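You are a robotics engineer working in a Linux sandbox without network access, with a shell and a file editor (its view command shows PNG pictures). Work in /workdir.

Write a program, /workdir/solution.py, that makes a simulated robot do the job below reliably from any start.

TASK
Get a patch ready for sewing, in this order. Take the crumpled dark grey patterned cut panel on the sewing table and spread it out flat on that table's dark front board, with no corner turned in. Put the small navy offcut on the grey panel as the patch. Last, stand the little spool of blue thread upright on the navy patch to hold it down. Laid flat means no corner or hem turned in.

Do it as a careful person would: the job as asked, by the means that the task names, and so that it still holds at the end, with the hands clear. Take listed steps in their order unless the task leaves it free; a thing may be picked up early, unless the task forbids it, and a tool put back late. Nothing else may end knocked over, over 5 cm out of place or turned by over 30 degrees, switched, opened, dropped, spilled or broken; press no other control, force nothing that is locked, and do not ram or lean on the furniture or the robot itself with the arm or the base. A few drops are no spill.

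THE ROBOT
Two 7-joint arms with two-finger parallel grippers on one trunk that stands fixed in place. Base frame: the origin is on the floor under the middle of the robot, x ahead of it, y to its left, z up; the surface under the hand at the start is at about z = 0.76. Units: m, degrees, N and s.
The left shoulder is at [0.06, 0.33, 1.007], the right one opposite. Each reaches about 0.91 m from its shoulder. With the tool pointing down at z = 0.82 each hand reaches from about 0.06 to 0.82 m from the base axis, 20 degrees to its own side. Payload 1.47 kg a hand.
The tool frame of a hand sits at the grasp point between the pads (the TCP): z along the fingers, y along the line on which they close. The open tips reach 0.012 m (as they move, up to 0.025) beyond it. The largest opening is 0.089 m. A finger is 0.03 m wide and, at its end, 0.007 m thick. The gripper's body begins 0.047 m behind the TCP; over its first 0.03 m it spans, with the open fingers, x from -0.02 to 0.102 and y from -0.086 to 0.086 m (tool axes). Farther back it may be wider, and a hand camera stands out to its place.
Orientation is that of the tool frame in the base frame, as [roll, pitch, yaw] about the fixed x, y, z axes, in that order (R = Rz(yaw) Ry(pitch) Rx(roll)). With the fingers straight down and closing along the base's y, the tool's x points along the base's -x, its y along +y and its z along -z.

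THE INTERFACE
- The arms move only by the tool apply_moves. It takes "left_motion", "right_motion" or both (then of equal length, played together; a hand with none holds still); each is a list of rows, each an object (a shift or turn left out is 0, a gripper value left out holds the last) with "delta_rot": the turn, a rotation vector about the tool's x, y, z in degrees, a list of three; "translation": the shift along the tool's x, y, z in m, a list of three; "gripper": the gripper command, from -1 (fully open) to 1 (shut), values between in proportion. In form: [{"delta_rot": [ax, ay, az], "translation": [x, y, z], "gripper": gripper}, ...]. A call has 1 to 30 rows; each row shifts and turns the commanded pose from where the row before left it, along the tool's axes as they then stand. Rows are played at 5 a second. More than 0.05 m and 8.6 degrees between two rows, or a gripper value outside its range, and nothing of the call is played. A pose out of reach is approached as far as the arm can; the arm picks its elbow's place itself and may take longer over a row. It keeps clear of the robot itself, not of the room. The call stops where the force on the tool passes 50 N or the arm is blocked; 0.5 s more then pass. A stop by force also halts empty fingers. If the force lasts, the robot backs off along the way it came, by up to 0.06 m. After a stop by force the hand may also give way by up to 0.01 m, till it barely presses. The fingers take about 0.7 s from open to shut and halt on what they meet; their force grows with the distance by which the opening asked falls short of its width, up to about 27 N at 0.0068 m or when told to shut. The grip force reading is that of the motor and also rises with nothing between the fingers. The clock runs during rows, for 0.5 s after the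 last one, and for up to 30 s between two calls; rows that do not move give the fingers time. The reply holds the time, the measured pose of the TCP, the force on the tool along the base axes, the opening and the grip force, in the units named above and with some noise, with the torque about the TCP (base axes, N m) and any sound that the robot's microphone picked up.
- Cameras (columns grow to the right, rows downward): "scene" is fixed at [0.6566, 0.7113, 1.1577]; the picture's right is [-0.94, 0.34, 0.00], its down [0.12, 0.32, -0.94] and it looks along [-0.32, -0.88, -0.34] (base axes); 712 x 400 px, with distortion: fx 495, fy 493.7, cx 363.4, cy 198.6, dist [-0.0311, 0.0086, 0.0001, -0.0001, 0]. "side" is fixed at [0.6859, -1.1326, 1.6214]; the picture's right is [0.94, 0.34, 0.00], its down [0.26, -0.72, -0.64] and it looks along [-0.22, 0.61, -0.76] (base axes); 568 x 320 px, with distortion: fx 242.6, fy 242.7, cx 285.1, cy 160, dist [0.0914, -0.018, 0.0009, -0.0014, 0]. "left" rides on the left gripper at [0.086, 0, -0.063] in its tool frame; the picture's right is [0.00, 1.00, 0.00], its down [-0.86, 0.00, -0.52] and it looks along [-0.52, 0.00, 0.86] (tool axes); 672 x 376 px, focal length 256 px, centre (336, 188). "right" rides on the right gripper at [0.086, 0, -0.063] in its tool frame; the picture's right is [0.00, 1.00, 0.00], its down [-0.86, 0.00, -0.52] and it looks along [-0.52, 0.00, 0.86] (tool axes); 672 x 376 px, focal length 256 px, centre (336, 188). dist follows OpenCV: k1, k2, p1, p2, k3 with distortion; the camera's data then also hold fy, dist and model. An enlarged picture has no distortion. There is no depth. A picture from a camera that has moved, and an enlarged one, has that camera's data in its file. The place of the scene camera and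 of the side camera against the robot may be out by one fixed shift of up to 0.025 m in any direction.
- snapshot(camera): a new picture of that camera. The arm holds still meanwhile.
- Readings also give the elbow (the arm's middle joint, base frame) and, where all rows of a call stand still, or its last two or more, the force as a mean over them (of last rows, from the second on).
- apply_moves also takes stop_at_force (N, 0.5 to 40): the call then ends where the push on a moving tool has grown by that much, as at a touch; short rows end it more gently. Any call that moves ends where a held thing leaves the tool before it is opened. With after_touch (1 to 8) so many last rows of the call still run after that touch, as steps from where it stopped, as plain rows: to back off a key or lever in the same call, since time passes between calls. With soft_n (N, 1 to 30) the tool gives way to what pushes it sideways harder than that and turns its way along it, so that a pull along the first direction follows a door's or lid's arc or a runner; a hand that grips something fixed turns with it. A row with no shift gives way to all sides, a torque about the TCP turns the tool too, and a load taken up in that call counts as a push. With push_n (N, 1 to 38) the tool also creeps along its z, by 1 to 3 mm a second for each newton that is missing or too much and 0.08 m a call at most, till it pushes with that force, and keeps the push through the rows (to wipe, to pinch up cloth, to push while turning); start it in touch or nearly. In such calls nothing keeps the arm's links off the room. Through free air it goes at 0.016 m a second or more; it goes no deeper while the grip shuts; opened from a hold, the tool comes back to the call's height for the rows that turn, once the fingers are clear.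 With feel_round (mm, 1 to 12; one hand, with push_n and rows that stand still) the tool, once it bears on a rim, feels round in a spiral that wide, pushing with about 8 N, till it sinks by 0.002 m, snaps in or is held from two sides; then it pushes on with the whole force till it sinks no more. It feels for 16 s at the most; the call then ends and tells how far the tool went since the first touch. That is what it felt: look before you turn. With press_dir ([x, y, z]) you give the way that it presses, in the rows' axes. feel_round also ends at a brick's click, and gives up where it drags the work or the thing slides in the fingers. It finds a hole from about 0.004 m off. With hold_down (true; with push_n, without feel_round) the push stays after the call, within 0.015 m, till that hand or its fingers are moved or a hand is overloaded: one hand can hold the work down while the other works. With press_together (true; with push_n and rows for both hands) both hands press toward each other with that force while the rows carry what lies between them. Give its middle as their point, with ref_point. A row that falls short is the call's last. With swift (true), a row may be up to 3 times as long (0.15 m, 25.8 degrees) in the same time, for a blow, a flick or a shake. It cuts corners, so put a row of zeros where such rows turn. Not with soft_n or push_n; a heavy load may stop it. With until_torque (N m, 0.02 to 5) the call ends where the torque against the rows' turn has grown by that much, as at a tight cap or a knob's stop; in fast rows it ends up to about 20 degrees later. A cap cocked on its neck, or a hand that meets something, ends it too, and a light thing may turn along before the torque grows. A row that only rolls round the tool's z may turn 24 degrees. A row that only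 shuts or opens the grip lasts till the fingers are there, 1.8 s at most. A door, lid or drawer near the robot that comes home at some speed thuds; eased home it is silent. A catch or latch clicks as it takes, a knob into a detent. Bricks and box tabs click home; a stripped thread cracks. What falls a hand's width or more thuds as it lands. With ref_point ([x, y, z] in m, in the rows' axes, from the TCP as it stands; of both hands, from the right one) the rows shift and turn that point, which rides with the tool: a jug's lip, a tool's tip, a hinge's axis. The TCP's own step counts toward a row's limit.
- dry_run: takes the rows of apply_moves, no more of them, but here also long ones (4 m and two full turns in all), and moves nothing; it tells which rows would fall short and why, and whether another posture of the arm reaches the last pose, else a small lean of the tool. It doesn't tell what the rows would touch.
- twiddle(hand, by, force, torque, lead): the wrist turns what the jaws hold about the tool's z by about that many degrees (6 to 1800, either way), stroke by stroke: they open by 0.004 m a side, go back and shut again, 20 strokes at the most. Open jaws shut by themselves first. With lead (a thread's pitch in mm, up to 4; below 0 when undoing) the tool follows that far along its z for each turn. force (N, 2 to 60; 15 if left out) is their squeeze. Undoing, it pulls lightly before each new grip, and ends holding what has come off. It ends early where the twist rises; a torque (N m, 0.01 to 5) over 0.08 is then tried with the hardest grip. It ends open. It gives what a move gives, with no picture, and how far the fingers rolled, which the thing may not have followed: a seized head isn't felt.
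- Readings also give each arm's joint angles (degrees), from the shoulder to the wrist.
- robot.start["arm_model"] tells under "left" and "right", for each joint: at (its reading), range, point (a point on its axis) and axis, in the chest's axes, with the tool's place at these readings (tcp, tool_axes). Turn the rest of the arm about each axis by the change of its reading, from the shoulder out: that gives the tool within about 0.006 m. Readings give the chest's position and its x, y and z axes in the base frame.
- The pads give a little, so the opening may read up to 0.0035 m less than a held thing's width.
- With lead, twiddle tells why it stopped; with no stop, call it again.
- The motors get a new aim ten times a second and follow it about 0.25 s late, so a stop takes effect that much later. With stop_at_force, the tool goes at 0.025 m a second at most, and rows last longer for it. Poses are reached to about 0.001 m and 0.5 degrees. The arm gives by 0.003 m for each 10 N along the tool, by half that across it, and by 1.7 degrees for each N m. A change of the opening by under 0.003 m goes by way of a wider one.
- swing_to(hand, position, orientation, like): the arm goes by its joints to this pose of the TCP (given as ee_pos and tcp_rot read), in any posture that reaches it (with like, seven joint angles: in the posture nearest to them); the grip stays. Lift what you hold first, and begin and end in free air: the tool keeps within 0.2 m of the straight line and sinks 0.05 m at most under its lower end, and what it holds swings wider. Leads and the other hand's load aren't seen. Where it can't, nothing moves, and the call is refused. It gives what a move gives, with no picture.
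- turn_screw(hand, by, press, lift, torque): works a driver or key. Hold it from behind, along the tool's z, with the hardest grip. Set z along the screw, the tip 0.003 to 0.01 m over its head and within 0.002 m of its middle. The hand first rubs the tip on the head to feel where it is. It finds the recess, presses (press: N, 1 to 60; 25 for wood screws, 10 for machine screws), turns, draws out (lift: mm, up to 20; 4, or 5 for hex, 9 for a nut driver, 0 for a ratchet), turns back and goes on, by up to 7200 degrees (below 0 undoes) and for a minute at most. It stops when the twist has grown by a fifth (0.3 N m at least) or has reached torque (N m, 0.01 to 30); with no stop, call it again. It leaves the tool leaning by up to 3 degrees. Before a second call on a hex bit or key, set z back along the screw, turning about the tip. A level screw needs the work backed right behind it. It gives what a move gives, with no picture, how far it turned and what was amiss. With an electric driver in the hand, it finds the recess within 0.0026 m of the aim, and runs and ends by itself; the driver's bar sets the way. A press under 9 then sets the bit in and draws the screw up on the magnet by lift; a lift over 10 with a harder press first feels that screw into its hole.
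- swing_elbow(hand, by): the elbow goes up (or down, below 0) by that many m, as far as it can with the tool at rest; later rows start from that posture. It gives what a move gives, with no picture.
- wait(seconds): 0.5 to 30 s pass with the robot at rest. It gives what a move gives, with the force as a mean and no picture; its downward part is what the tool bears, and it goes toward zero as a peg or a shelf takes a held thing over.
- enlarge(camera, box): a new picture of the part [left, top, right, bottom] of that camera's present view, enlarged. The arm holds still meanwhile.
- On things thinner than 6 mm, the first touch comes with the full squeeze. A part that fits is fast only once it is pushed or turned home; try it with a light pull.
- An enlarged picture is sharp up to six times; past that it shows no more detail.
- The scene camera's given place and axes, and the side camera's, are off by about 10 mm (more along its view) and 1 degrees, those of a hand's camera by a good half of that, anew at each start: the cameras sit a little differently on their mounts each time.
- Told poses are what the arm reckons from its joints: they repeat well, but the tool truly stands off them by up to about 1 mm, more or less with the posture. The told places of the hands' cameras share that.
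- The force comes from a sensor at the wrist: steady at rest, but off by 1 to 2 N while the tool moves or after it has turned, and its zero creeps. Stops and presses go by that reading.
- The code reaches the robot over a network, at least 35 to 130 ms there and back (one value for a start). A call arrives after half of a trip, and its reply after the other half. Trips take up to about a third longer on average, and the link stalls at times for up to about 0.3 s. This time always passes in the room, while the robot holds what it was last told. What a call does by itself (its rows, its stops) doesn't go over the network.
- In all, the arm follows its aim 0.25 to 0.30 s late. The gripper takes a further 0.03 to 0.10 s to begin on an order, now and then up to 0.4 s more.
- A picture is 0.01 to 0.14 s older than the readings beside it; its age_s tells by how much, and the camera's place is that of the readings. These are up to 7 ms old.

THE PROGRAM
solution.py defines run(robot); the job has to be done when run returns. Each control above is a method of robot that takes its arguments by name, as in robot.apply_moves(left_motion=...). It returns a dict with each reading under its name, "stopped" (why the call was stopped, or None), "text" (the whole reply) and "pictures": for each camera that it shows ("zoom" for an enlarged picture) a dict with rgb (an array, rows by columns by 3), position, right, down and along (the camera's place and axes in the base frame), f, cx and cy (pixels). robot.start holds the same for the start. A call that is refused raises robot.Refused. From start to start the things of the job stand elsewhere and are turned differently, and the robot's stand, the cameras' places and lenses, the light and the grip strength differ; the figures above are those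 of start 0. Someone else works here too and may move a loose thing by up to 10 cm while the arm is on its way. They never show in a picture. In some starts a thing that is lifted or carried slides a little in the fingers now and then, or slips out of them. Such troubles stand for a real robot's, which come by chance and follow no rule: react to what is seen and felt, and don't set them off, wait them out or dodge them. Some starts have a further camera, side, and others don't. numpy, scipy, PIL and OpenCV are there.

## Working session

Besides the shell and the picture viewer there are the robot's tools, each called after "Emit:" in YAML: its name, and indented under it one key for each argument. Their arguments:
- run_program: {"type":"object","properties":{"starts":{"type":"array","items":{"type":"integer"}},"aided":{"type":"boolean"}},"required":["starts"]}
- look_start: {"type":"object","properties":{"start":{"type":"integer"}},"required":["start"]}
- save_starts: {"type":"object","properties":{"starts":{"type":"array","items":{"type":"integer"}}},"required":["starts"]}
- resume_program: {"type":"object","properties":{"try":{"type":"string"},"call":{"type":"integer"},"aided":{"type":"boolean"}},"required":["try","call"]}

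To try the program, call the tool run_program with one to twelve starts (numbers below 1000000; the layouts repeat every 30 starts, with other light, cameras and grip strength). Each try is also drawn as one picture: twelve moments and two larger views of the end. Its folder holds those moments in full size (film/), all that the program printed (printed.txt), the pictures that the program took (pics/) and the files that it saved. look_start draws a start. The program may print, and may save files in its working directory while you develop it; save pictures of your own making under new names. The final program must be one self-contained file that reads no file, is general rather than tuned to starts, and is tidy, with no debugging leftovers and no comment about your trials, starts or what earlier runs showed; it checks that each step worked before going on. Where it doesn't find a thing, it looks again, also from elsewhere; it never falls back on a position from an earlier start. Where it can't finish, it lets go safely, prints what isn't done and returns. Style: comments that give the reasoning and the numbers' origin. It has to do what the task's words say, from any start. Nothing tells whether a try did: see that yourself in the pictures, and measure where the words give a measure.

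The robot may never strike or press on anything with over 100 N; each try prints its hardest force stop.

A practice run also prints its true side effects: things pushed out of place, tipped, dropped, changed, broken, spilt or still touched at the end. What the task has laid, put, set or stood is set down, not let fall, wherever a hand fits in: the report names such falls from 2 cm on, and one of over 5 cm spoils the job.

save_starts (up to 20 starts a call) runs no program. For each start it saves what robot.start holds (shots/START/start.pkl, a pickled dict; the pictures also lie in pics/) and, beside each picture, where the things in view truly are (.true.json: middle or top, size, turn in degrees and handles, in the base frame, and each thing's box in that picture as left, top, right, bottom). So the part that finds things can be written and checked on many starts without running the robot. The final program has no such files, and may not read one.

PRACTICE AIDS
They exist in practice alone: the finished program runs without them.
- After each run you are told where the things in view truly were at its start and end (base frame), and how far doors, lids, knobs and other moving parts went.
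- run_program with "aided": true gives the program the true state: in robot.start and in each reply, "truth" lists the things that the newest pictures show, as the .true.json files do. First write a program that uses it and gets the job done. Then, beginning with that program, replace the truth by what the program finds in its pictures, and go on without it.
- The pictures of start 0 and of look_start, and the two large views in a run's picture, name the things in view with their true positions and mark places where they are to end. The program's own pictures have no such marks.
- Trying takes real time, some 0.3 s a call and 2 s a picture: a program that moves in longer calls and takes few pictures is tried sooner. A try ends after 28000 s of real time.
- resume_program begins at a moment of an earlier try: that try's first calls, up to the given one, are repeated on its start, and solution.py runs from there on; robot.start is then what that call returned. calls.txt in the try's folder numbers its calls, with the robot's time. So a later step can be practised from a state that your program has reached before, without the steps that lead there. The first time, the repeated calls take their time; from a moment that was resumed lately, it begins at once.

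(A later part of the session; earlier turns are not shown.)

```bash
cd /workdir; sed -n 620,900p dev/main.py
```

```text
        other, y = (self.right, min(self.end - 0.58, -0.35)) if hand is self.left else (self.left, self.end + 0.18)
        if apart(other.position, (0.34, y, TABLE + 0.26)) > 0.06:
            other.travel((0.34, y), TABLE + 0.26, other.yaw_at((0.34, y), spare=15))

    def carry(self, hand, goal, z, spools, slipped=None):
        """Carry a load round the spools, or over them if need be; returns False if it did not get there.

        A load that has slipped down in the fingers would plough the cloth up. So one with a
        slipped() test goes in hops of 0.02 near the panel, and stops once the test says so.
        """
        start = hand.position[:2]
        # Detours stay on the board, 0.06 short of the seam, where clothes and the phone begin.
        grid = np.mgrid[self.seam - BOARD_DEPTH + 0.04:self.seam - 0.055:0.01,
                        min(start[1], goal[1]) - 0.04:max(start[1], goal[1]):0.01].reshape(2, -1).T
        vias = np.vstack([goal, grid])
        for centre in (s.centre for s in spools if s):
            for end in (start, goal):  # from an end that is closer than the berth, the way leads no closer
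                vias = vias[off_line(centre, end, vias) > min(BERTH, apart(centre, end) - 0.001)]
        if len(vias):
            via = vias[np.argmin(apart(start, vias) + 1.001 * apart(vias, goal))]
        else:
            via, z = goal, z + SPOOL_HEIGHT
        stops = [start]
        for corner in [via, goal] if apart(via, goal) > 0 else [goal]:
            hops = np.linspace(stops[-1], corner, int(apart(stops[-1], corner) / 0.02) + 2)[1:-1]
            stops += [hop for hop in hops if slipped and self.panel.depth(hop) > -0.04] + [corner]
        return not any(hand.move(xy, z, step=0.03 if n else 0.012) or slipped and slipped()
                       for n, xy in enumerate(stops))

    def pinch(self, hand, xy, yaw, gap):
        """Press the parted fingertips on a cloth and shut them on the fold that rises between them."""
        hand.move(xy, TOUCH + 0.045, yaw, gap=gap, step=0.01)
        hand.touch()
        hand.grip(gap, gap, 0, 0, push_n=PRESS)
        hand.move(z=TOUCH + 0.006, gap=0)
        return hand.gap > FOLD

    def unpinch(self, hand, gap):
        """The reverse of a pinch: fingertips that part while they press draw the fold flat again."""
        if hand.gap > FOLD:
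            hand.touch()
            hand.grip(0, 0, *np.arange(0.008, gap, 0.008), gap, gap, push_n=PRESS)
        else:  # the cloth has slipped out
            hand.grip(gap)
        hand.rise()

    def stroke(self, hand, start, direction, length):
        """Press the shut fingertips on a cloth and slide it along, stopping short of any spool."""
        for centre in (s.centre for s in (self.spool, self.red_spool) if s):
            while length > 0 and off_line(centre, start, start + length * direction) < BERTH - 0.015:
                length -= 0.005
        if length <= 0:
            return
        goal = start + length * direction
        hand.travel(start, HOVER, hand.yaw_at(start, goal, wish=bearing(direction), period=90), gap=0)
        hand.touch()
        hand.grip(0, push_n=PRESS, hold_down=True)
        hand.move(goal, step=0.01, push_n=PRESS)
        hand.rise()

    def stretch(self, hand, offcut, yaw):
        """Press a fingertip on either edge of the offcut and part them till a pleat between them is out."""
        width, length = sorted(side[2] for side in offcut.sides())[1:3]
        gap, full = max(width - 0.012, 0), min(np.prod(OFFCUT_SIZE) / length, OFFCUT_SIZE[0])
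        hand.move(offcut.box.mean(0), TOUCH + 0.045, yaw, gap=gap, step=0.01)
        hand.touch()
        hand.grip(gap, *np.linspace(gap, full - 0.008, 5), full - 0.008, push_n=PRESS)
        hand.rise()

    def free_spot(self):
        """A place for the blue spool just right of the panel's part of the board, away from other things."""
        spots = np.array([(self.seam - x, self.end - y) for y in (0.32, 0.34) for x in (0.15, 0.11, 0.19, 0.23)])
        room = np.min([apart(spots, t.centre) for t in (self.red_spool, self.offcut) if t], axis=0)
        return spots[np.argmax(np.minimum(room, 0.11))]

    def spool_yaw(self, hand, spool, goal):
        """The least yaw that keeps the hand off the red spool and, behind the seam, off the machine."""
        def cost(yaw):
            fingers = [spool.centre + side * 0.035 * unit(yaw + 90) for side in (1, -1)]
            room = apart(fingers, self.red_spool.centre).min() if self.red_spool else np.inf
            overhang = spool.centre[0] + 0.086 * abs(unit(yaw)[1]) - self.seam - 0.03
            return abs(yaw) + 5000 * max(0.055 - room, 0) + 1000 * max(overhang, 0)

        if spool.heading is not None:  # no choice: the end toward the camera will be the upper one
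            return hand.yaw_at(spool.centre, wish=spool.heading, period=360)
        return min((hand.yaw_at(spool.centre, goal, wish=hand.outward * wish, spare=5)
                    for wish in range(-40, 141, 10)), key=cost)

    def move_spool(self, hand, goal):
        """Take the blue spool toward the goal, or stand it up if it has fallen; then look at the outcome."""
        xy, yaw = self.hover(hand, "spool", lambda s: (s.centre, self.spool_yaw(hand, s, goal)))
        if self.spool.heading is None:
            self.shift_spool(hand, xy, yaw, goal)
        else:
            self.upend_spool(hand, xy, yaw)
        if hand.gap < SPOOL_GAP - 0.005:
            hand.grip(2 * SPOOL_RADIUS + 0.004, SPOOL_GAP, SPOOL_GAP)
        self.locate(hand, "spool", hand.position[:2])

    def shift_spool(self, hand, xy, yaw, goal):
        """Grip a standing spool deeply and carry it low, so that it stays upright if it slips."""
        hand.move(xy, SPOOL_GRIP + SPOOL_HEIGHT, yaw, gap=SPOOL_GAP, step=0.01)
        hand.move(xy, SPOOL_GRIP, step=0.005, stop_at_force=5)
        view = hand.view()
        thread = np.argwhere(draw_spool(view, xy, 0, view.clear.shape) == 2)
        top = thread[-len(thread) // 3:]  # the upper flange sinks over this part as the spool slides
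        if self.red_spool and off_line(self.red_spool.centre, xy, view.eye[:2]) < 2 * SPOOL_RADIUS:
            hidden = ndimage.binary_dilation(draw_spool(view, self.red_spool.centre, 0, view.clear.shape), iterations=5)
            thread = thread[~hidden[tuple(thread.T)]]
        # The fingers shut only if they got all the way down and the spool is seen between them.
        if hand.position[2] > SPOOL_GRIP + 0.005 or thread_share(view, thread) < 0.6 or not self.take_spool(hand):
            return
        as_gripped = thread_share(hand.view(), top)
        self.carry(hand, goal, SPOOL_GRIP + 0.018, [self.red_spool],
                   slipped=lambda: thread_share(hand.view(), top) < as_gripped / 2)
        if hand.gap > SPOOL_RADIUS:
            hand.touch(SPOOL_GRIP, margin=0.03)

    def take_spool(self, hand):
        hand.grip(2 * SPOOL_RADIUS + 0.006, 0, 0)
        return hand.gap > SPOOL_RADIUS

    def upend_spool(self, hand, xy, yaw):
        """Grip a fallen spool leaning back by 25 degrees, and set it down leaning forward by 55.

        It would take 33 degrees to topple it, so it settles the last 10 by itself.
        """
        hand.move(xy - 0.008 * unit(yaw), TOUCH + 0.045, yaw, -25, SPOOL_GAP, step=0.01)
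        hand.move(z=TOUCH + 0.016, step=0.005, stop_at_force=5)
        if hand.position[2] > TOUCH + 0.02:  # a finger has come down on it
            return
        hand.touch(TOUCH + 0.004)
        hand.move(z=hand.position[2] + 0.004)  # off any cloth, for the fingers lengthen as they shut
        if not self.take_spool(hand):
            return
        along_board = 90 * hand.outward  # there is room for the leaning wrist only that way
        if not (hand.move(z=TOUCH + 0.025, yaw=yaw) or hand.move(yaw=along_board)
                or not self.carry(hand, self.free_spot(), TOUCH + 0.025, [self.red_spool])
                or hand.move(yaw=along_board, lean=55)):
            hand.touch(TOUCH + 0.009)

    # ------------------------------------------------------------ the steps

    def fetch_panel(self, goal):
        """Pinch the pleat at the panel's near edge and draw the panel onto the board, its tail trailing."""
        hand = self.left

        def aim(panel):
            # 0.04 from the free left edge both fingers stand on the panel, clear of the cloth beside it.
            front = panel.outline[panel.outline[:, 0] < panel.outline[:, 0].min() + 0.03]
            y = front[:, 1].max() - 0.039
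            xy = np.array([panel.rim(np.array([panel.centre[0], y + 0.025]), unit(180))[0] + 0.018, y])
            return xy, hand.yaw_at(xy, (goal[0] - 0.065, y))

        xy, yaw = self.hover(hand, "panel", aim)
        if self.pinch(hand, xy, yaw, 0.04):
            # Raising the edge by 0.03 frees the corner that lies under the neighbouring cloth.
            y, x = min(xy[1], self.end - 0.07), goal[0] - PANEL_SIZE[0] / 2 + 0.018
            for to, height, step in (((xy[0] - 0.01, y + 0.005), 0.03, 0.01),
                                     (((xy[0] + x) / 2, y + 0.005), 0.03, 0.02), ((x, y), 0.01, 0.02)):
                if hand.move(to, TOUCH + height, step=step):
                    break
        self.unpinch(hand, 0.06)

    def spread_panel(self, attempt):
        """One move toward a flat panel: clear its way, fetch it, or stroke it out."""
        hand, panel = self.left, self.panel
        goal = np.array([self.seam - BOARD_DEPTH / 2 - 0.01, self.end - 0.145])
        self.make_way(hand)
        if self.spool.centre[1] > self.end - 0.275:  # the panel and the stroking fingers need that much
            self.move_spool(hand, self.free_spot())
        elif panel.outline[:, 0].max() > self.seam - 0.02:
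            self.fetch_panel(goal)
            self.locate(hand, "panel", hand.position[:2] + (0.065, 0))
        else:
            if self.panel_margin() < 0 or apart(panel.centre, goal) > 0.02:
                # Drawn by one edge, a cloth gives up its pleats before its far edge follows.
                _, out, width = max(panel.sides(), key=lambda s: s[1] @ (goal - panel.centre))
                rim = panel.rim(panel.centre, out)
                length = max((goal - rim) @ out + min(np.prod(PANEL_SIZE) / width, PANEL_SIZE[0]) / 2, 0.015)
            else:
                # A corner that is turned under unrolls as the cloth is drawn away from it.
                tips, gaps = panel.corners()
                out = unit(bearing(panel.centre - tips[gaps.argmax() if panel.share > 0.98 else attempt % 4]))
                rim, length = panel.rim(panel.centre, out) - 0.01 * out, 0.03
            self.stroke(hand, rim - 0.013 * out, out, length)
            self.locate(hand, "panel", (panel.centre + 3 * goal) / 4)

    def lay_patch(self, attempt):
        """Pinch the offcut by a long edge, carry it hanging, and lay it on the panel with the rest trailing."""
        hand, goal = self.right, self.panel.centre
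        self.make_way(hand)
        if self.panel.depth(self.spool.centre) > -SPOOL_RADIUS:
            self.move_spool(hand, self.free_spot())
            return

        def aim(offcut):
            _, lengthwise, _ = min(offcut.sides(), key=lambda s: s[2])
            return offcut.centre, hand.yaw_at(offcut.centre, goal, wish=bearing(lengthwise), period=180)

        def room(out):
            return min(BERTH, *(apart(s.centre, centre + 0.014 * out) for s in spools if s))

        centre, yaw = self.hover(hand, "offcut", aim)
        if self.offcut.share < 0.8:  # it has been dropped
            self.stretch(hand, self.offcut, yaw)
            centre, yaw = self.hover(hand, "offcut", aim)
        # The edges take turns, unless a spool stands close to one of them.
        spools = [self.spool, self.red_spool]
        out = max((unit(yaw + 180 * attempt + turn) for turn in (90, -90)), key=room)
        if self.pinch(hand, self.offcut.rim(centre, out) - 0.016 * out, yaw, 0.018):
            # It hangs 0.037 below the fingertips. Going 0.055 ahead while it sinks draws it out
            # flat, and the last 0.004 back turn the short flap ahead of the fingers outward.
            end = goal + (OFFCUT_SIZE[1] / 2 - 0.016) * out
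            if self.carry(hand, end - 0.055 * out, TOUCH + 0.047, spools):
                for ahead, height, step in ((-0.025, 0.027, 0.008), (0.004, 0.011, 0.008), (0, 0.005, 0.004)):
                    if hand.move(end + ahead * out, TOUCH + height, step=step):
                        break
        self.unpinch(hand, 0.024)
        self.locate(hand, "offcut", hand.position[:2])

    def panel_margin(self):
        """How far the panel keeps inside the board's free part; clothes overhang its far edge by 0.04."""
        low, high = self.panel.outline.min(0), self.panel.outline.max(0)
        return min(low[0] - (self.seam - BOARD_DEPTH + 0.02), self.seam - 0.04 - high[0], self.end - 0.05 - high[1])

    def progress(self):
        """How many of the steps hold, by what was last seen.

        A flat panel measures its full area within 0.02 and the offcut within 0.06. Blur takes up to
        0.003 off the panel's corners and 0.005 off the offcut's; a turned-in one lacks 0.003 more.
        """
        panel, offcut, spool = self.panel, self.offcut, self.spool
        if not (panel and offcut and spool):
            return 0
        if panel.depth(offcut.centre) > 0 and min(map(panel.depth, offcut.outline)) < 0.003:
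            return 1  # the offcut has come down on the panel's hem, which cannot be judged till it is moved
        # Once passed, the panel gets slack for the difference between the two cameras.
        share, gap, margin = (0.97, 0.005, -0.006) if self.step else (0.98, 0.004, 0)
        spread = panel.share > share and panel.corners()[1].max() < gap and self.panel_margin() >= margin
        laid = offcut.share > 0.93 and offcut.corners()[1].max() < 0.007 and apart(offcut.centre, panel.centre) < 0.025
        stood = spool.heading is None and offcut.depth(spool.centre) > SPOOL_RADIUS + 0.004
        return [spread, laid, stood, False].index(False)

    def work(self):
        """Keep working on the first step that does not hold, and go back if an earlier one gets spoilt."""
        attempt = 0
        for _ in range(30):  # the job takes four or five rounds when nothing goes wrong
            if self.step == 0:
                self.spread_panel(attempt)
            elif self.step == 1:
                self.lay_patch(attempt)
            else:
                self.move_spool(self.right, self.offcut.centre)
            if not self.step <= self.progress() < len(STEPS):  # going back or finishing takes a second look
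                self.locate(self.right, "panel", self.panel.centre)
            reached = min(self.progress(), self.step + 1)  # after going back, the order is kept anew
            if reached == len(STEPS):
                return
            self.step, attempt = reached, attempt + 1 if reached == self.step else 0
        raise Trouble("repeated attempts did not get it right")

    def let_go(self):
        """Open any hand that is still down at the table, and lift both well clear of the work."""
        for hand in (self.left, self.right):
            if hand.position[2] < HOVER - 0.01:
                hand.grip(max(hand.gap, 0.045))
            hand.move(z=max(hand.position[2], TABLE + 0.22), step=0.03)


def run(robot):
    job = Job(robot)
    try:
        job.survey()
        job.work()
        print("Done: the panel lies flat on the board, the patch on it, and the spool stands on the patch.")
    except (Trouble, robot.Refused) as reason:
        print(f"Not done: {', '.join(STEPS[job.progress():]) or 'the last check'} ({reason}).")
    finally:
        job.let_go()
```

```bash
cd /workdir; cp dev/main.py solution.py; md5sum solution.py dev/main.py dev/main_021.py; grep -nE "open\(|truth|imwrite|pickle|np\.save|np\.load" solution.py; python3 -c "import ast;ast.parse(open('solution.py').read())"
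```

```text
d9330c07bef059c5c2d0e8d21f4d3559  solution.py
d9330c07bef059c5c2d0e8d21f4d3559  dev/main.py
d9330c07bef059c5c2d0e8d21f4d3559  dev/main_021.py
```

Emit:
run_program:
  starts: [2010,2019,2021,2023,2030,2032,2033,2037,2038,2029,2013,2024]

```text
start 2010: the program ran to its end; ended at 126 s after 93 calls; force stops 0; side effects: none; picture: runs/022_start2010/film.png
truly, at the start (base frame, m): grey cut panel middle [0.582, 0.131, 0.769], its own corners [[0.505, 0.182, 0.76], [0.5, 0.08, 0.76], [0.653, 0.084, 0.76], [0.665, 0.165, 0.761]], 59% lying open; dark front board top [0.355, -0.41, 0.76], turned -90.0 degrees; navy offcut middle [0.38, -0.292, 0.761], its own corners [[0.341, -0.264, 0.76], [0.349, -0.323, 0.761], [0.418, -0.321, 0.76], [0.41, -0.263, 0.767]], 100% lying open; thread spool middle [0.334, -0.098, 0.781], turned -67.0 degrees; left needle tension knob middle [0.608, -0.453, 1.031], turned to 90.0 degrees (shut 0.0, open 180.0); middle needle tension knob middle [0.608, -0.475, 0.979], turned to 90.0 degrees (shut 0.0, open 180.0); right needle tension knob middle [0.614, -0.495, 0.936], turned to 90.0 degrees (shut 0.0, open 180.0); spreader tension knob middle [0.613, -0.508, 0.889], turned to 90.0 degrees (shut 0.0, open 180.0); oil filler lid middle [0.686, -0.335, 1.058], turned to -0.0 degrees (shut 0.0, open 110.0); looper tension knob middle [0.604, -0.515, 0.851], turned to 90.0 degrees (shut 0.0, open 180.0); looper cover door middle [0.626, -0.396, 0.812], turned to -0.0 degrees (shut 0.0, open 80.0); phone middle [0.605, -0.274, 0.818], turned 90.0 degrees; folded steel cover middle [0.593, -0.378, 0.764], turned -90.0 degrees; thread spool middle [0.305, -0.46, 0.781], turned -90.0 degrees; foot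 pressure knob middle [0.702, -0.199, 1.074], turned to 90.0 degrees (shut 0.0, open 180.0); needle bar middle [0.688, -0.202, 0.883], slid to 0.0 (shut 0.0, open 0.018)
truly, at the end (base frame, m): grey cut panel middle [0.342, 0.066, 0.761], its own corners [[0.244, 0.124, 0.76], [0.273, -0.019, 0.763], [0.436, 0.009, 0.763], [0.408, 0.15, 0.76]], 100% lying open; dark front board top [0.355, -0.41, 0.76], turned -90.0 degrees; navy offcut middle [0.344, 0.066, 0.762], its own corners [[0.305, 0.094, 0.763], [0.313, 0.035, 0.764], [0.382, 0.038, 0.764], [0.375, 0.097, 0.763]], 100% lying open; thread spool middle [0.343, 0.068, 0.783], turned -67.0 degrees; phone connector middle [0.553, 0.201, 0.763], turned -89.0 degrees; pair of shorts middle [0.64, -0.014, 0.773], its own corners (two of the hem, then the upper outer ends) [[0.462, 0.1, 0.762], [0.476, -0.155, 0.763], [0.81, -0.078, 0.792], [0.812, 0.074, 0.778]], the middle of its top edge [0.807, -0.004, 0.768], 68% lying open; large thread cone middle [0.687, 0.302, 1.004], turned -90.0 degrees; red cut panel middle [0.621, 0.396, 0.77], its own corners [[0.537, 0.44, 0.76], [0.552, 0.272, 0.76], [0.689, 0.362, 0.796], [0.701, 0.495, 0.76]], 54% lying open; small printed cut panel middle [0.685, 0.059, 0.767], its own corners [[0.605, 0.129, 0.762], [0.602, 0.006, 0.76], [0.755, 0.014, 0.761], [0.758, 0.136, 0.774]], 64% lying open; charging cable middle [0.709, 0.197, 0.796]; needle bar middle [0.688, -0.202, 0.883], slid to 0.0 (shut 0.0, open 0.018); narrow printed cut panel middle [0.731, -0.041, 0.77], its own corners [[0.653, 0.032, 0.769], [0.68, -0.112, 0.785], [0.805, -0.088, 0.791], [0.782, 0.018, 0.783]], 57% lying open; foot pressure knob middle [0.702, -0.199, 1.074], turned to 90.0 degrees (shut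 0.0, open 180.0); presser foot middle [0.697, -0.201, 0.853], slid to -0.0 (shut 0.0, open 0.008); phone middle [0.605, -0.274, 0.818], turned 90.0 degrees; mottled offcut middle [0.704, 0.312, 0.772], its own corners [[0.639, 0.345, 0.76], [0.637, 0.276, 0.766], [0.757, 0.276, 0.795], [0.759, 0.372, 0.762]], 54% lying open
truly, parts that move: left needle tension knob turns from 0 (shut) to 180 (open) degrees: 90 at the start, 90 to 90 on the way, 90 at the end; middle needle tension knob turns from 0 (shut) to 180 (open) degrees: 90 at the start, 90 to 90 on the way, 90 at the end; right needle tension knob turns from 0 (shut) to 180 (open) degrees: 90 at the start, 90 to 90 on the way, 90 at the end; spreader tension knob turns from 0 (shut) to 180 (open) degrees: 90 at the start, 90 to 90 on the way, 90 at the end; oil filler lid turns from 0 (shut) to 110 (open) degrees: -0 at the start, -0 to -0 on the way, -0 at the end; looper tension knob turns from 0 (shut) to 180 (open) degrees: 90 at the start, 90 to 90 on the way, 90 at the end; looper cover door turns from 0 (shut) to 80 (open) degrees: -0 at the start, -0 to -0 on the way, -0 at the end; foot pressure knob turns from 0 (shut) to 180 (open) degrees: 90 at the start, 90 to 90 on the way, 90 at the end
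Done: the panel lies flat on the board, the patch on it, and the spool stands on the patch.

start 2019: the program ran to its end; ended at 155 s after 115 calls; force stops 0; side effects: none; picture: runs/022_start2019/film.png
truly, at the start (base frame, m): grey cut panel middle [0.632, 0.081, 0.769], its own corners [[0.555, 0.132, 0.76], [0.55, 0.03, 0.76], [0.703, 0.034, 0.76], [0.715, 0.115, 0.761]], 59% lying open; dark front board top [0.405, -0.46, 0.76], turned -90.0 degrees; navy offcut middle [0.43, -0.342, 0.761], its own corners [[0.391, -0.314, 0.76], [0.399, -0.373, 0.761], [0.468, -0.371, 0.76], [0.46, -0.313, 0.767]], 100% lying open; thread spool middle [0.358, -0.161, 0.781], turned -137.0 degrees; left needle tension knob middle [0.658, -0.503, 1.031], turned to 90.0 degrees (shut 0.0, open 180.0); oil filler lid middle [0.736, -0.385, 1.058], turned to -0.0 degrees (shut 0.0, open 110.0); foot pressure knob middle [0.752, -0.249, 1.074], turned to 90.0 degrees (shut 0.0, open 180.0); middle needle tension knob middle [0.658, -0.525, 0.979], turned to 90.0 degrees (shut 0.0, open 180.0); phone middle [0.655, -0.324, 0.818], turned 90.0 degrees; phone connector middle [0.603, 0.151, 0.763], turned -90.0 degrees; thread spool middle [0.355, -0.553, 0.781], turned -90.0 degrees; large thread cone middle [0.737, 0.252, 1.004], turned -90.0 degrees; right needle tension knob middle [0.664, -0.545, 0.936], turned to 90.0 degrees (shut 0.0, open 180.0); needle bar middle [0.738, -0.252, 0.883], slid to 0.0 (shut 0.0, open 0.018)
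truly, at the end (base frame, m): grey cut panel middle [0.381, 0.017, 0.761], its own corners [[0.293, 0.087, 0.76], [0.301, -0.058, 0.762], [0.467, -0.053, 0.763], [0.458, 0.09, 0.76]], 100% lying open; dark front board top [0.405, -0.46, 0.76], turned -90.0 degrees; navy offcut middle [0.383, 0.022, 0.762], its own corners [[0.341, 0.045, 0.761], [0.355, -0.013, 0.762], [0.424, -0.002, 0.761], [0.41, 0.056, 0.765]], 100% lying open; thread spool middle [0.383, 0.023, 0.783], turned -135.0 degrees; phone connector middle [0.603, 0.151, 0.763], turned -89.0 degrees; pair of shorts middle [0.69, -0.064, 0.773], its own corners (two of the hem, then the upper outer ends) [[0.511, 0.049, 0.762], [0.525, -0.205, 0.763], [0.86, -0.128, 0.792], [0.862, 0.024, 0.778]], the middle of its top edge [0.857, -0.054, 0.768], 68% lying open; small printed cut panel middle [0.735, 0.009, 0.767], its own corners [[0.655, 0.079, 0.763], [0.652, -0.044, 0.76], [0.805, -0.036, 0.761], [0.809, 0.086, 0.774]], 64% lying open; large thread cone middle [0.737, 0.252, 1.004], turned -90.0 degrees; red cut panel middle [0.671, 0.346, 0.77], its own corners [[0.588, 0.39, 0.76], [0.602, 0.222, 0.76], [0.739, 0.311, 0.796], [0.751, 0.445, 0.76]], 54% lying open; charging cable middle [0.759, 0.147, 0.796]; needle bar middle [0.738, -0.252, 0.883], slid to 0.0 (shut 0.0, open 0.018); narrow printed cut panel middle [0.781, -0.091, 0.77], its own corners [[0.703, -0.018, 0.769], [0.73, -0.162, 0.785], [0.855, -0.139, 0.791], [0.832, -0.033, 0.783]], 57% lying open; foot pressure knob middle [0.752, -0.249, 1.074], turned to 90.0 degrees (shut 0.0, open 180.0); presser foot middle [0.747, -0.252, 0.853], slid to -0.0 (shut 0.0, open 0.008); phone middle [0.655, -0.324, 0.818], turned 90.0 degrees
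truly, parts that move: left needle tension knob turns from 0 (shut) to 180 (open) degrees: 90 at the start, 90 to 90 on the way, 90 at the end; oil filler lid turns from 0 (shut) to 110 (open) degrees: -0 at the start, -0 to -0 on the way, -0 at the end; foot pressure knob turns from 0 (shut) to 180 (open) degrees: 90 at the start, 90 to 90 on the way, 90 at the end; middle needle tension knob turns from 0 (shut) to 180 (open) degrees: 90 at the start, 90 to 90 on the way, 90 at the end; right needle tension knob turns from 0 (shut) to 180 (open) degrees: 90 at the start, 90 to 90 on the way, 90 at the end; needle bar slides from 0 (shut) to 18 (open) mm: 0 at the start, 0 to 0 on the way, 0 at the end; spreader tension knob turns from 0 (shut) to 180 (open) degrees: 90 at the start, 90 to 90 on the way, 90 at the end; looper cover door turns from 0 (shut) to 80 (open) degrees: -0 at the start, -0 to -0 on the way, -0 at the end
Done: the panel lies flat on the board, the patch on it, and the spool stands on the patch.

start 2021: the program ran to its end; ended at 124 s after 90 calls; force stops 0; side effects: none; picture: runs/022_start2021/film.png
truly, at the start (base frame, m): grey cut panel middle [0.582, 0.131, 0.769], its own corners [[0.505, 0.182, 0.76], [0.5, 0.08, 0.76], [0.653, 0.084, 0.76], [0.665, 0.165, 0.761]], 59% lying open; dark front board top [0.355, -0.41, 0.76], turned -90.0 degrees; navy offcut middle [0.38, -0.292, 0.761], its own corners [[0.341, -0.264, 0.76], [0.349, -0.323, 0.761], [0.418, -0.321, 0.76], [0.41, -0.263, 0.767]], 100% lying open; thread spool middle [0.269, -0.181, 0.781], turned -74.0 degrees; left needle tension knob middle [0.608, -0.453, 1.031], turned to 90.0 degrees (shut 0.0, open 180.0); middle needle tension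 knob middle [0.608, -0.475, 0.979], turned to 90.0 degrees (shut 0.0, open 180.0); oil filler lid middle [0.686, -0.335, 1.058], turned to -0.0 degrees (shut 0.0, open 110.0); phone middle [0.605, -0.274, 0.818], turned 90.0 degrees; thread spool middle [0.405, -0.36, 0.781], turned -90.0 degrees; right needle tension knob middle [0.614, -0.495, 0.936], turned to 90.0 degrees (shut 0.0, open 180.0); looper cover door middle [0.626, -0.396, 0.812], turned to -0.0 degrees (shut 0.0, open 80.0); needle bar middle [0.688, -0.202, 0.883], slid to 0.0 (shut 0.0, open 0.018); spreader tension knob middle [0.613, -0.508, 0.889], turned to 90.0 degrees (shut 0.0, open 180.0); folded steel cover middle [0.593, -0.378, 0.764], turned -90.0 degrees; presser foot middle [0.697, -0.202, 0.853], slid to -0.0 (shut 0.0, open 0.008); looper tension knob middle [0.604, -0.515, 0.851], turned to 90.0 degrees (shut 0.0, open 180.0)
truly, at the end (base frame, m): grey cut panel middle [0.339, 0.068, 0.761], its own corners [[0.254, 0.141, 0.76], [0.258, -0.004, 0.762], [0.423, -0.004, 0.763], [0.417, 0.139, 0.761]], 97% lying open; dark front board top [0.355, -0.41, 0.76], turned -90.0 degrees; navy offcut middle [0.34, 0.067, 0.762], its own corners [[0.301, 0.094, 0.766], [0.309, 0.035, 0.764], [0.379, 0.04, 0.761], [0.37, 0.099, 0.762]], 100% lying open; thread spool middle [0.338, 0.065, 0.783], turned -74.0 degrees; phone connector middle [0.553, 0.201, 0.763], turned -89.0 degrees; pair of shorts middle [0.64, -0.014, 0.773], its own corners (two of the hem, then the upper outer ends) [[0.461, 0.098, 0.762], [0.475, -0.155, 0.763], [0.81, -0.078, 0.792], [0.812, 0.074, 0.778]], the middle of its top edge [0.807, -0.004, 0.768], 68% lying open; large thread cone middle [0.687, 0.302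, 1.004], turned -90.0 degrees; red cut panel middle [0.621, 0.396, 0.77], its own corners [[0.538, 0.44, 0.76], [0.552, 0.272, 0.76], [0.689, 0.362, 0.796], [0.701, 0.495, 0.76]], 54% lying open; small printed cut panel middle [0.685, 0.059, 0.767], its own corners [[0.605, 0.129, 0.763], [0.602, 0.006, 0.76], [0.755, 0.014, 0.761], [0.758, 0.136, 0.773]], 64% lying open; charging cable middle [0.709, 0.197, 0.796]; phone middle [0.605, -0.274, 0.818], turned 90.0 degrees; mottled offcut middle [0.704, 0.312, 0.772], its own corners [[0.639, 0.345, 0.76], [0.637, 0.276, 0.766], [0.757, 0.276, 0.795], [0.759, 0.372, 0.762]], 54% lying open
truly, parts that move: left needle tension knob turns from 0 (shut) to 180 (open) degrees: 90 at the start, 90 to 90 on the way, 90 at the end; middle needle tension knob turns from 0 (shut) to 180 (open) degrees: 90 at the start, 90 to 90 on the way, 90 at the end; oil filler lid turns from 0 (shut) to 110 (open) degrees: -0 at the start, -0 to -0 on the way, -0 at the end; right needle tension knob turns from 0 (shut) to 180 (open) degrees: 90 at the start, 90 to 90 on the way, 90 at the end; looper cover door turns from 0 (shut) to 80 (open) degrees: -0 at the start, -0 to -0 on the way, -0 at the end; needle bar slides from 0 (shut) to 18 (open) mm: 0 at the start, 0 to 0 on the way, 0 at the end; spreader tension knob turns from 0 (shut) to 180 (open) degrees: 90 at the start, 90 to 90 on the way, 90 at the end; presser foot slides from 0 (shut) to 8 (open) mm: -0 at the start, -0 to -0 on the way, -0 at the end
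Done: the panel lies flat on the board, the patch on it, and the spool stands on the patch.

start 2023: the program ran to its end; ended at 129 s after 90 calls; force stops 0; side effects: none; picture: runs/022_start2023/film.png
truly, at the start (base frame, m): grey cut panel middle [0.632, 0.181, 0.769], its own corners [[0.555, 0.232, 0.76], [0.55, 0.13, 0.76], [0.703, 0.134, 0.76], [0.715, 0.215, 0.761]], 59% lying open; dark front board top [0.405, -0.36, 0.76], turned -90.0 degrees; navy offcut middle [0.43, -0.242, 0.761], its own corners [[0.391, -0.214, 0.76], [0.399, -0.273, 0.761], [0.468, -0.271, 0.76], [0.46, -0.213, 0.767]], 100% lying open; thread spool middle [0.484, -0.375, 0.781], turned 67.0 degrees; thread spool middle [0.355, -0.342, 0.781], turned -90.0 degrees; left needle tension knob middle [0.658, -0.403, 1.031], turned to 90.0 degrees (shut 0.0, open 180.0); middle needle tension knob middle [0.658, -0.425, 0.979], turned to 90.0 degrees (shut 0.0, open 180.0); oil filler lid middle [0.736, -0.285, 1.058], turned to -0.0 degrees (shut 0.0, open 110.0); phone middle [0.655, -0.224, 0.818], turned 90.0 degrees; right needle tension knob middle [0.664, -0.445, 0.936], turned to 90.0 degrees (shut 0.0, open 180.0); foot pressure knob middle [0.752, -0.149, 1.074], turned to 90.0 degrees (shut 0.0, open 180.0); spreader tension knob middle [0.663, -0.458, 0.889], turned to 90.0 degrees (shut 0.0, open 180.0); looper cover door middle [0.676, -0.346, 0.812], turned to -0.0 degrees (shut 0.0, open 80.0); needle bar middle [0.738, -0.152, 0.883], slid to 0.0 (shut 0.0, open 0.018); folded steel cover middle [0.643, -0.328, 0.764], turned -90.0 degrees; looper tension knob middle [0.654, -0.466, 0.851], turned to 90.0 degrees (shut 0.0, open 180.0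)
truly, at the end (base frame, m): grey cut panel middle [0.388, 0.115, 0.761], its own corners [[0.291, 0.172, 0.765], [0.319, 0.029, 0.762], [0.482, 0.058, 0.763], [0.455, 0.199, 0.76]], 100% lying open; dark front board top [0.405, -0.36, 0.76], turned -90.0 degrees; navy offcut middle [0.389, 0.116, 0.762], its own corners [[0.349, 0.142, 0.763], [0.359, 0.084, 0.765], [0.428, 0.089, 0.763], [0.419, 0.148, 0.763]], 100% lying open; thread spool middle [0.388, 0.114, 0.783], turned 67.0 degrees; phone connector middle [0.603, 0.251, 0.763], turned -90.0 degrees; pair of shorts middle [0.69, 0.036, 0.773], its own corners (two of the hem, then the upper outer ends) [[0.511, 0.149, 0.762], [0.526, -0.105, 0.763], [0.86, -0.028, 0.792], [0.862, 0.124, 0.778]], the middle of its top edge [0.857, 0.046, 0.768], 68% lying open; small printed cut panel middle [0.735, 0.109, 0.767], its own corners [[0.655, 0.179, 0.763], [0.652, 0.056, 0.76], [0.805, 0.064, 0.761], [0.808, 0.186, 0.774]], 64% lying open; large thread cone middle [0.737, 0.352, 1.004], turned -90.0 degrees; charging cable middle [0.759, 0.247, 0.796]; red cut panel middle [0.671, 0.446, 0.77], its own corners [[0.588, 0.49, 0.76], [0.602, 0.322, 0.76], [0.739, 0.411, 0.796], [0.751, 0.545, 0.76]], 54% lying open; narrow printed cut panel middle [0.781, 0.009, 0.77], its own corners [[0.703, 0.082, 0.769], [0.73, -0.062, 0.785], [0.855, -0.039, 0.791], [0.832, 0.067, 0.783]], 57% lying open; foot pressure knob middle [0.752, -0.149, 1.074], turned to 90.0 degrees (shut 0.0, open 180.0); phone middle [0.655, -0.224, 0.818], turned 90.0 degrees
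truly, parts that move: left needle tension knob turns from 0 (shut) to 180 (open) degrees: 90 at the start, 90 to 90 on the way, 90 at the end; middle needle tension knob turns from 0 (shut) to 180 (open) degrees: 90 at the start, 90 to 90 on the way, 90 at the end; oil filler lid turns from 0 (shut) to 110 (open) degrees: -0 at the start, -0 to -0 on the way, -0 at the end; right needle tension knob turns from 0 (shut) to 180 (open) degrees: 90 at the start, 90 to 90 on the way, 90 at the end; foot pressure knob turns from 0 (shut) to 180 (open) degrees: 90 at the start, 90 to 90 on the way, 90 at the end; spreader tension knob turns from 0 (shut) to 180 (open) degrees: 90 at the start, 90 to 90 on the way, 90 at the end; looper cover door turns from 0 (shut) to 80 (open) degrees: -0 at the start, -0 to -0 on the way, -0 at the end; needle bar slides from 0 (shut) to 18 (open) mm: 0 at the start, 0 to 0 on the way, 0 at the end
Done: the panel lies flat on the board, the patch on it, and the spool stands on the patch.

start 2030: the program ran to its end; ended at 157 s after 117 calls; force stops 0; side effects: none; picture: runs/022_start2030/film.png
truly, at the start (base frame, m): grey cut panel middle [0.632, 0.181, 0.769], its own corners [[0.555, 0.232, 0.76], [0.55, 0.13, 0.76], [0.703, 0.134, 0.76], [0.715, 0.215, 0.761]], 59% lying open; dark front board top [0.405, -0.36, 0.76], turned -90.0 degrees; navy offcut middle [0.43, -0.242, 0.761], its own corners [[0.391, -0.214, 0.76], [0.399, -0.273, 0.761], [0.468, -0.271, 0.76], [0.46, -0.213, 0.767]], 100% lying open; thread spool middle [0.309, -0.177, 0.781], turned -104.0 degrees; left needle tension knob middle [0.658, -0.403, 1.031], turned to 90.0 degrees (shut 0.0, open 180.0); middle needle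 tension knob middle [0.658, -0.425, 0.979], turned to 90.0 degrees (shut 0.0, open 180.0); phone middle [0.655, -0.224, 0.818], turned 90.0 degrees; oil filler lid middle [0.736, -0.285, 1.058], turned to -0.0 degrees (shut 0.0, open 110.0); right needle tension knob middle [0.664, -0.445, 0.936], turned to 90.0 degrees (shut 0.0, open 180.0); thread spool middle [0.355, -0.11, 0.781], turned -90.0 degrees; looper cover door middle [0.676, -0.346, 0.812], turned to -0.0 degrees (shut 0.0, open 80.0); spreader tension knob middle [0.663, -0.458, 0.889], turned to 90.0 degrees (shut 0.0, open 180.0); foot pressure knob middle [0.752, -0.149, 1.074], turned to 90.0 degrees (shut 0.0, open 180.0); needle bar middle [0.738, -0.152, 0.883], slid to 0.0 (shut 0.0, open 0.018); folded steel cover middle [0.643, -0.328, 0.764], turned -90.0 degrees; looper tension knob middle [0.654, -0.466, 0.851], turned to 90.0 degrees (shut 0.0, open 180.0)
truly, at the end (base frame, m): grey cut panel middle [0.39, 0.117, 0.761], its own corners [[0.294, 0.177, 0.76], [0.32, 0.033, 0.762], [0.484, 0.058, 0.763], [0.457, 0.199, 0.761]], 100% lying open; dark front board top [0.405, -0.36, 0.76], turned -90.0 degrees; navy offcut middle [0.392, 0.115, 0.762], its own corners [[0.352, 0.141, 0.762], [0.362, 0.083, 0.763], [0.431, 0.088, 0.761], [0.422, 0.147, 0.762]], 100% lying open; thread spool middle [0.393, 0.116, 0.783], turned -103.0 degrees; thread spool middle [0.355, -0.11, 0.781], turned -90.0 degrees; phone connector middle [0.603, 0.251, 0.763], turned -89.0 degrees; pair of shorts middle [0.69, 0.036, 0.773], its own corners (two of the hem, then the upper outer ends) [[0.512, 0.149, 0.762], [0.526, -0.105, 0.763], [0.86, -0.028, 0.792], [0.862, 0.124, 0.778]], the middle of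 its top edge [0.857, 0.046, 0.768], 68% lying open; small printed cut panel middle [0.735, 0.109, 0.767], its own corners [[0.655, 0.179, 0.763], [0.652, 0.056, 0.76], [0.805, 0.064, 0.761], [0.808, 0.186, 0.774]], 64% lying open; large thread cone middle [0.737, 0.352, 1.004], turned -90.0 degrees; charging cable middle [0.759, 0.247, 0.796]; red cut panel middle [0.671, 0.446, 0.77], its own corners [[0.588, 0.49, 0.76], [0.602, 0.322, 0.76], [0.739, 0.411, 0.796], [0.751, 0.545, 0.76]], 54% lying open; needle bar middle [0.738, -0.152, 0.883], slid to 0.0 (shut 0.0, open 0.018); narrow printed cut panel middle [0.781, 0.009, 0.77], its own corners [[0.703, 0.082, 0.769], [0.73, -0.062, 0.785], [0.855, -0.039, 0.791], [0.832, 0.067, 0.783]], 57% lying open; foot pressure knob middle [0.752, -0.149, 1.074], turned to 90.0 degrees (shut 0.0, open 180.0); presser foot middle [0.747, -0.152, 0.853], slid to -0.0 (shut 0.0, open 0.008); phone middle [0.655, -0.224, 0.818], turned 90.0 degrees
truly, parts that move: left needle tension knob turns from 0 (shut) to 180 (open) degrees: 90 at the start, 90 to 90 on the way, 90 at the end; middle needle tension knob turns from 0 (shut) to 180 (open) degrees: 90 at the start, 90 to 90 on the way, 90 at the end; oil filler lid turns from 0 (shut) to 110 (open) degrees: -0 at the start, -0 to -0 on the way, -0 at the end; right needle tension knob turns from 0 (shut) to 180 (open) degrees: 90 at the start, 90 to 90 on the way, 90 at the end; looper cover door turns from 0 (shut) to 80 (open) degrees: -0 at the start, -0 to -0 on the way, -0 at the end; spreader tension knob turns from 0 (shut) to 180 (open) degrees: 90 at the start, 90 to 90 on the way, 90 at the end; foot pressure knob turns from 0 (shut) to 180 (open) degrees: 90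 at the start, 90 to 90 on the way, 90 at the end; needle bar slides from 0 (shut) to 18 (open) mm: 0 at the start, 0 to 0 on the way, 0 at the end
Done: the panel lies flat on the board, the patch on it, and the spool stands on the patch.

start 2032: the program ran to its end; ended at 126 s after 91 calls; force stops 0; side effects: none; picture: runs/022_start2032/film.png
truly, at the start (base frame, m): grey cut panel middle [0.632, 0.181, 0.769], its own corners [[0.555, 0.232, 0.76], [0.55, 0.13, 0.76], [0.703, 0.134, 0.76], [0.715, 0.215, 0.761]], 59% lying open; dark front board top [0.405, -0.36, 0.76], turned -90.0 degrees; navy offcut middle [0.43, -0.242, 0.761], its own corners [[0.391, -0.214, 0.76], [0.399, -0.273, 0.761], [0.468, -0.271, 0.76], [0.46, -0.213, 0.767]], 100% lying open; thread spool middle [0.369, -0.225, 0.781], turned -17.0 degrees; left needle tension knob middle [0.658, -0.403, 1.031], turned to 90.0 degrees (shut 0.0, open 180.0); middle needle tension knob middle [0.658, -0.425, 0.979], turned to 90.0 degrees (shut 0.0, open 180.0); right needle tension knob middle [0.664, -0.445, 0.936], turned to 90.0 degrees (shut 0.0, open 180.0); thread spool middle [0.355, -0.354, 0.781], turned -90.0 degrees; oil filler lid middle [0.736, -0.285, 1.058], turned to -0.0 degrees (shut 0.0, open 110.0); spreader tension knob middle [0.663, -0.458, 0.889], turned to 90.0 degrees (shut 0.0, open 180.0); looper tension knob middle [0.654, -0.466, 0.851], turned to 90.0 degrees (shut 0.0, open 180.0); phone middle [0.655, -0.224, 0.818], turned 90.0 degrees; looper cover door middle [0.676, -0.346, 0.812], turned to -0.0 degrees (shut 0.0, open 80.0); folded steel cover middle [0.643, -0.328, 0.764], turned -90.0 degrees; foot pressure knob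 middle [0.752, -0.149, 1.074], turned to 90.0 degrees (shut 0.0, open 180.0); handwheel middle [0.756, -0.543, 0.975], turned to 0.0 degrees (shut 0.0, open 360.0)
truly, at the end (base frame, m): grey cut panel middle [0.386, 0.121, 0.761], its own corners [[0.297, 0.19, 0.763], [0.308, 0.046, 0.763], [0.473, 0.052, 0.763], [0.462, 0.196, 0.76]], 100% lying open; dark front board top [0.405, -0.36, 0.76], turned -90.0 degrees; navy offcut middle [0.39, 0.124, 0.762], its own corners [[0.35, 0.151, 0.762], [0.359, 0.092, 0.762], [0.428, 0.096, 0.762], [0.418, 0.153, 0.772]], 100% lying open; thread spool middle [0.389, 0.123, 0.783], turned -17.0 degrees; phone connector middle [0.603, 0.251, 0.763], turned -89.0 degrees; pair of shorts middle [0.69, 0.036, 0.773], its own corners (two of the hem, then the upper outer ends) [[0.51, 0.148, 0.762], [0.526, -0.105, 0.763], [0.86, -0.028, 0.792], [0.862, 0.124, 0.778]], the middle of its top edge [0.857, 0.046, 0.768], 68% lying open; small printed cut panel middle [0.735, 0.109, 0.767], its own corners [[0.655, 0.179, 0.763], [0.652, 0.056, 0.76], [0.805, 0.064, 0.761], [0.808, 0.186, 0.774]], 64% lying open; large thread cone middle [0.737, 0.352, 1.004], turned -90.0 degrees; charging cable middle [0.759, 0.247, 0.796]; red cut panel middle [0.671, 0.446, 0.77], its own corners [[0.588, 0.49, 0.76], [0.602, 0.322, 0.76], [0.739, 0.411, 0.796], [0.751, 0.545, 0.76]], 54% lying open; narrow printed cut panel middle [0.781, 0.009, 0.77], its own corners [[0.703, 0.082, 0.769], [0.73, -0.062, 0.785], [0.855, -0.039, 0.791], [0.832, 0.067, 0.783]], 57% lying open; foot pressure knob middle [0.752, -0.149, 1.074], turned to 90.0 degrees (shut 0.0, open 180.0); presser foot middle [0.747, -0.152, 0.853], slid to -0.0 (shut 0.0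, open 0.008)
truly, parts that move: left needle tension knob turns from 0 (shut) to 180 (open) degrees: 90 at the start, 90 to 90 on the way, 90 at the end; middle needle tension knob turns from 0 (shut) to 180 (open) degrees: 90 at the start, 90 to 90 on the way, 90 at the end; right needle tension knob turns from 0 (shut) to 180 (open) degrees: 90 at the start, 90 to 90 on the way, 90 at the end; oil filler lid turns from 0 (shut) to 110 (open) degrees: -0 at the start, -0 to -0 on the way, -0 at the end; spreader tension knob turns from 0 (shut) to 180 (open) degrees: 90 at the start, 90 to 90 on the way, 90 at the end; looper tension knob turns from 0 (shut) to 180 (open) degrees: 90 at the start, 90 to 90 on the way, 90 at the end; looper cover door turns from 0 (shut) to 80 (open) degrees: -0 at the start, -0 to -0 on the way, -0 at the end; foot pressure knob turns from 0 (shut) to 180 (open) degrees: 90 at the start, 90 to 90 on the way, 90 at the end
Done: the panel lies flat on the board, the patch on it, and the spool stands on the patch.

start 2033: the program ran to its end; ended at 129 s after 93 calls; force stops 0; side effects: none; picture: runs/022_start2033/film.png
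truly, at the start (base frame, m): grey cut panel middle [0.582, 0.131, 0.769], its own corners [[0.505, 0.182, 0.76], [0.5, 0.08, 0.76], [0.653, 0.084, 0.76], [0.665, 0.165, 0.761]], 59% lying open; dark front board top [0.355, -0.41, 0.76], turned -90.0 degrees; navy offcut middle [0.38, -0.292, 0.761], its own corners [[0.341, -0.264, 0.76], [0.349, -0.323, 0.761], [0.418, -0.321, 0.76], [0.41, -0.263, 0.767]], 100% lying open; thread spool middle [0.407, -0.126, 0.781], turned -161.0 degrees; left needle tension knob middle [0.608, -0.453, 1.031], turned to 90.0 degrees (shut 0.0, open 180.0); oil filler lid middle [0.686, -0.335, 1.058], turned to -0.0 degrees (shut 0.0, open 110.0); middle needle tension knob middle [0.608, -0.475, 0.979], turned to 90.0 degrees (shut 0.0, open 180.0); phone middle [0.605, -0.274, 0.818], turned 90.0 degrees; right needle tension knob middle [0.614, -0.495, 0.936], turned to 90.0 degrees (shut 0.0, open 180.0); needle bar middle [0.688, -0.202, 0.883], slid to 0.0 (shut 0.0, open 0.018); phone connector middle [0.553, 0.201, 0.763], turned -90.0 degrees; thread spool middle [0.253, -0.36, 0.781], turned -90.0 degrees; presser foot middle [0.697, -0.202, 0.853], slid to -0.0 (shut 0.0, open 0.008); looper cover door middle [0.626, -0.396, 0.812], turned to -0.0 degrees (shut 0.0, open 80.0); spreader tension knob middle [0.613, -0.508, 0.889], turned to 90.0 degrees (shut 0.0, open 180.0); large thread cone middle [0.687, 0.302, 1.004], turned -90.0 degrees
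truly, at the end (base frame, m): grey cut panel middle [0.34, 0.07, 0.761], its own corners [[0.244, 0.131, 0.76], [0.269, -0.013, 0.763], [0.432, 0.01, 0.763], [0.408, 0.152, 0.76]], 100% lying open; dark front board top [0.355, -0.41, 0.76], turned -90.0 degrees; navy offcut middle [0.341, 0.068, 0.762], its own corners [[0.302, 0.096, 0.762], [0.309, 0.037, 0.762], [0.379, 0.04, 0.761], [0.371, 0.099, 0.762]], 100% lying open; thread spool middle [0.34, 0.069, 0.783], turned -161.0 degrees; phone connector middle [0.553, 0.201, 0.763], turned -89.0 degrees; pair of shorts middle [0.64, -0.014, 0.773], its own corners (two of the hem, then the upper outer ends) [[0.462, 0.099, 0.762], [0.475, -0.155, 0.763], [0.81, -0.078, 0.792], [0.812, 0.074, 0.778]], the middle of its top edge [0.807, -0.004, 0.768], 68% lying open; large thread cone middle [0.687, 0.302, 1.004], turned -90.0 degrees; red cut panel middle [0.621, 0.396, 0.77], its own corners [[0.538, 0.44, 0.76], [0.552, 0.272, 0.76], [0.689, 0.362, 0.796], [0.701, 0.495, 0.76]], 54% lying open; small printed cut panel middle [0.685, 0.059, 0.767], its own corners [[0.605, 0.129, 0.763], [0.602, 0.006, 0.76], [0.755, 0.014, 0.761], [0.758, 0.136, 0.774]], 64% lying open; charging cable middle [0.709, 0.197, 0.796]; presser foot middle [0.697, -0.202, 0.853], slid to -0.0 (shut 0.0, open 0.008); mottled offcut middle [0.704, 0.312, 0.772], its own corners [[0.639, 0.345, 0.76], [0.637, 0.276, 0.766], [0.757, 0.276, 0.795], [0.759, 0.372, 0.762]], 54% lying open; phone middle [0.605, -0.274, 0.818], turned 90.0 degrees
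truly, parts that move: left needle tension knob turns from 0 (shut) to 180 (open) degrees: 90 at the start, 90 to 90 on the way, 90 at the end; oil filler lid turns from 0 (shut) to 110 (open) degrees: -0 at the start, -0 to -0 on the way, -0 at the end; middle needle tension knob turns from 0 (shut) to 180 (open) degrees: 90 at the start, 90 to 90 on the way, 90 at the end; right needle tension knob turns from 0 (shut) to 180 (open) degrees: 90 at the start, 90 to 90 on the way, 90 at the end; needle bar slides from 0 (shut) to 18 (open) mm: 0 at the start, 0 to 0 on the way, 0 at the end; presser foot slides from 0 (shut) to 8 (open) mm: -0 at the start, -0 to -0 on the way, -0 at the end; looper cover door turns from 0 (shut) to 80 (open) degrees: -0 at the start, -0 to -0 on the way, -0 at the end; spreader tension knob turns from 0 (shut) to 180 (open) degrees: 90 at the start, 90 to 90 on the way, 90 at the end
Done: the panel lies flat on the board, the patch on it, and the spool stands on the patch.

start 2037: the program ran to its end; ended at 127 s after 90 calls; force stops 0; side effects: none; picture: runs/022_start2037/film.png
truly, at the start (base frame, m): grey cut panel middle [0.682, 0.131, 0.769], its own corners [[0.605, 0.182, 0.76], [0.6, 0.08, 0.76], [0.753, 0.084, 0.76], [0.765, 0.165, 0.761]], 59% lying open; dark front board top [0.455, -0.41, 0.76], turned -90.0 degrees; navy offcut middle [0.48, -0.292, 0.761], its own corners [[0.441, -0.264, 0.76], [0.449, -0.323, 0.761], [0.518, -0.321, 0.76], [0.51, -0.263, 0.767]], 100% lying open; thread spool middle [0.41, -0.353, 0.781], turned 141.0 degrees; thread spool middle [0.588, -0.36, 0.781], turned -90.0 degrees; left needle tension knob middle [0.708, -0.453, 1.031], turned to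 90.0 degrees (shut 0.0, open 180.0); middle needle tension knob middle [0.708, -0.475, 0.979], turned to 90.0 degrees (shut 0.0, open 180.0); oil filler lid middle [0.786, -0.335, 1.058], turned to -0.0 degrees (shut 0.0, open 110.0); phone middle [0.705, -0.274, 0.818], turned 90.0 degrees; foot pressure knob middle [0.802, -0.199, 1.074], turned to 90.0 degrees (shut 0.0, open 180.0); right needle tension knob middle [0.714, -0.495, 0.936], turned to 90.0 degrees (shut 0.0, open 180.0)
truly, at the end (base frame, m): grey cut panel middle [0.437, 0.068, 0.761], its own corners [[0.345, 0.134, 0.76], [0.361, -0.011, 0.763], [0.526, 0.003, 0.763], [0.51, 0.146, 0.76]], 100% lying open; dark front board top [0.455, -0.41, 0.76], turned -90.0 degrees; navy offcut middle [0.436, 0.068, 0.762], its own corners [[0.398, 0.097, 0.763], [0.404, 0.038, 0.763], [0.473, 0.039, 0.763], [0.467, 0.099, 0.762]], 100% lying open; thread spool middle [0.435, 0.066, 0.783], turned 139.0 degrees; phone connector middle [0.653, 0.201, 0.763], turned -89.0 degrees; pair of shorts middle [0.74, -0.014, 0.773], its own corners (two of the hem, then the upper outer ends) [[0.562, 0.099, 0.762], [0.575, -0.155, 0.763], [0.91, -0.078, 0.792], [0.912, 0.074, 0.778]], the middle of its top edge [0.907, -0.004, 0.768], 68% lying open; small printed cut panel middle [0.785, 0.059, 0.767], its own corners [[0.705, 0.129, 0.763], [0.702, 0.006, 0.76], [0.855, 0.014, 0.761], [0.859, 0.136, 0.774]], 64% lying open; large thread cone middle [0.787, 0.302, 1.004], turned -90.0 degrees; charging cable middle [0.809, 0.197, 0.796]; foot pressure knob middle [0.802, -0.199, 1.074], turned to 90.0 degrees (shut 0.0, open 180.0); phone middle [0.705, -0.274, 0.818], turned 90.0 degrees
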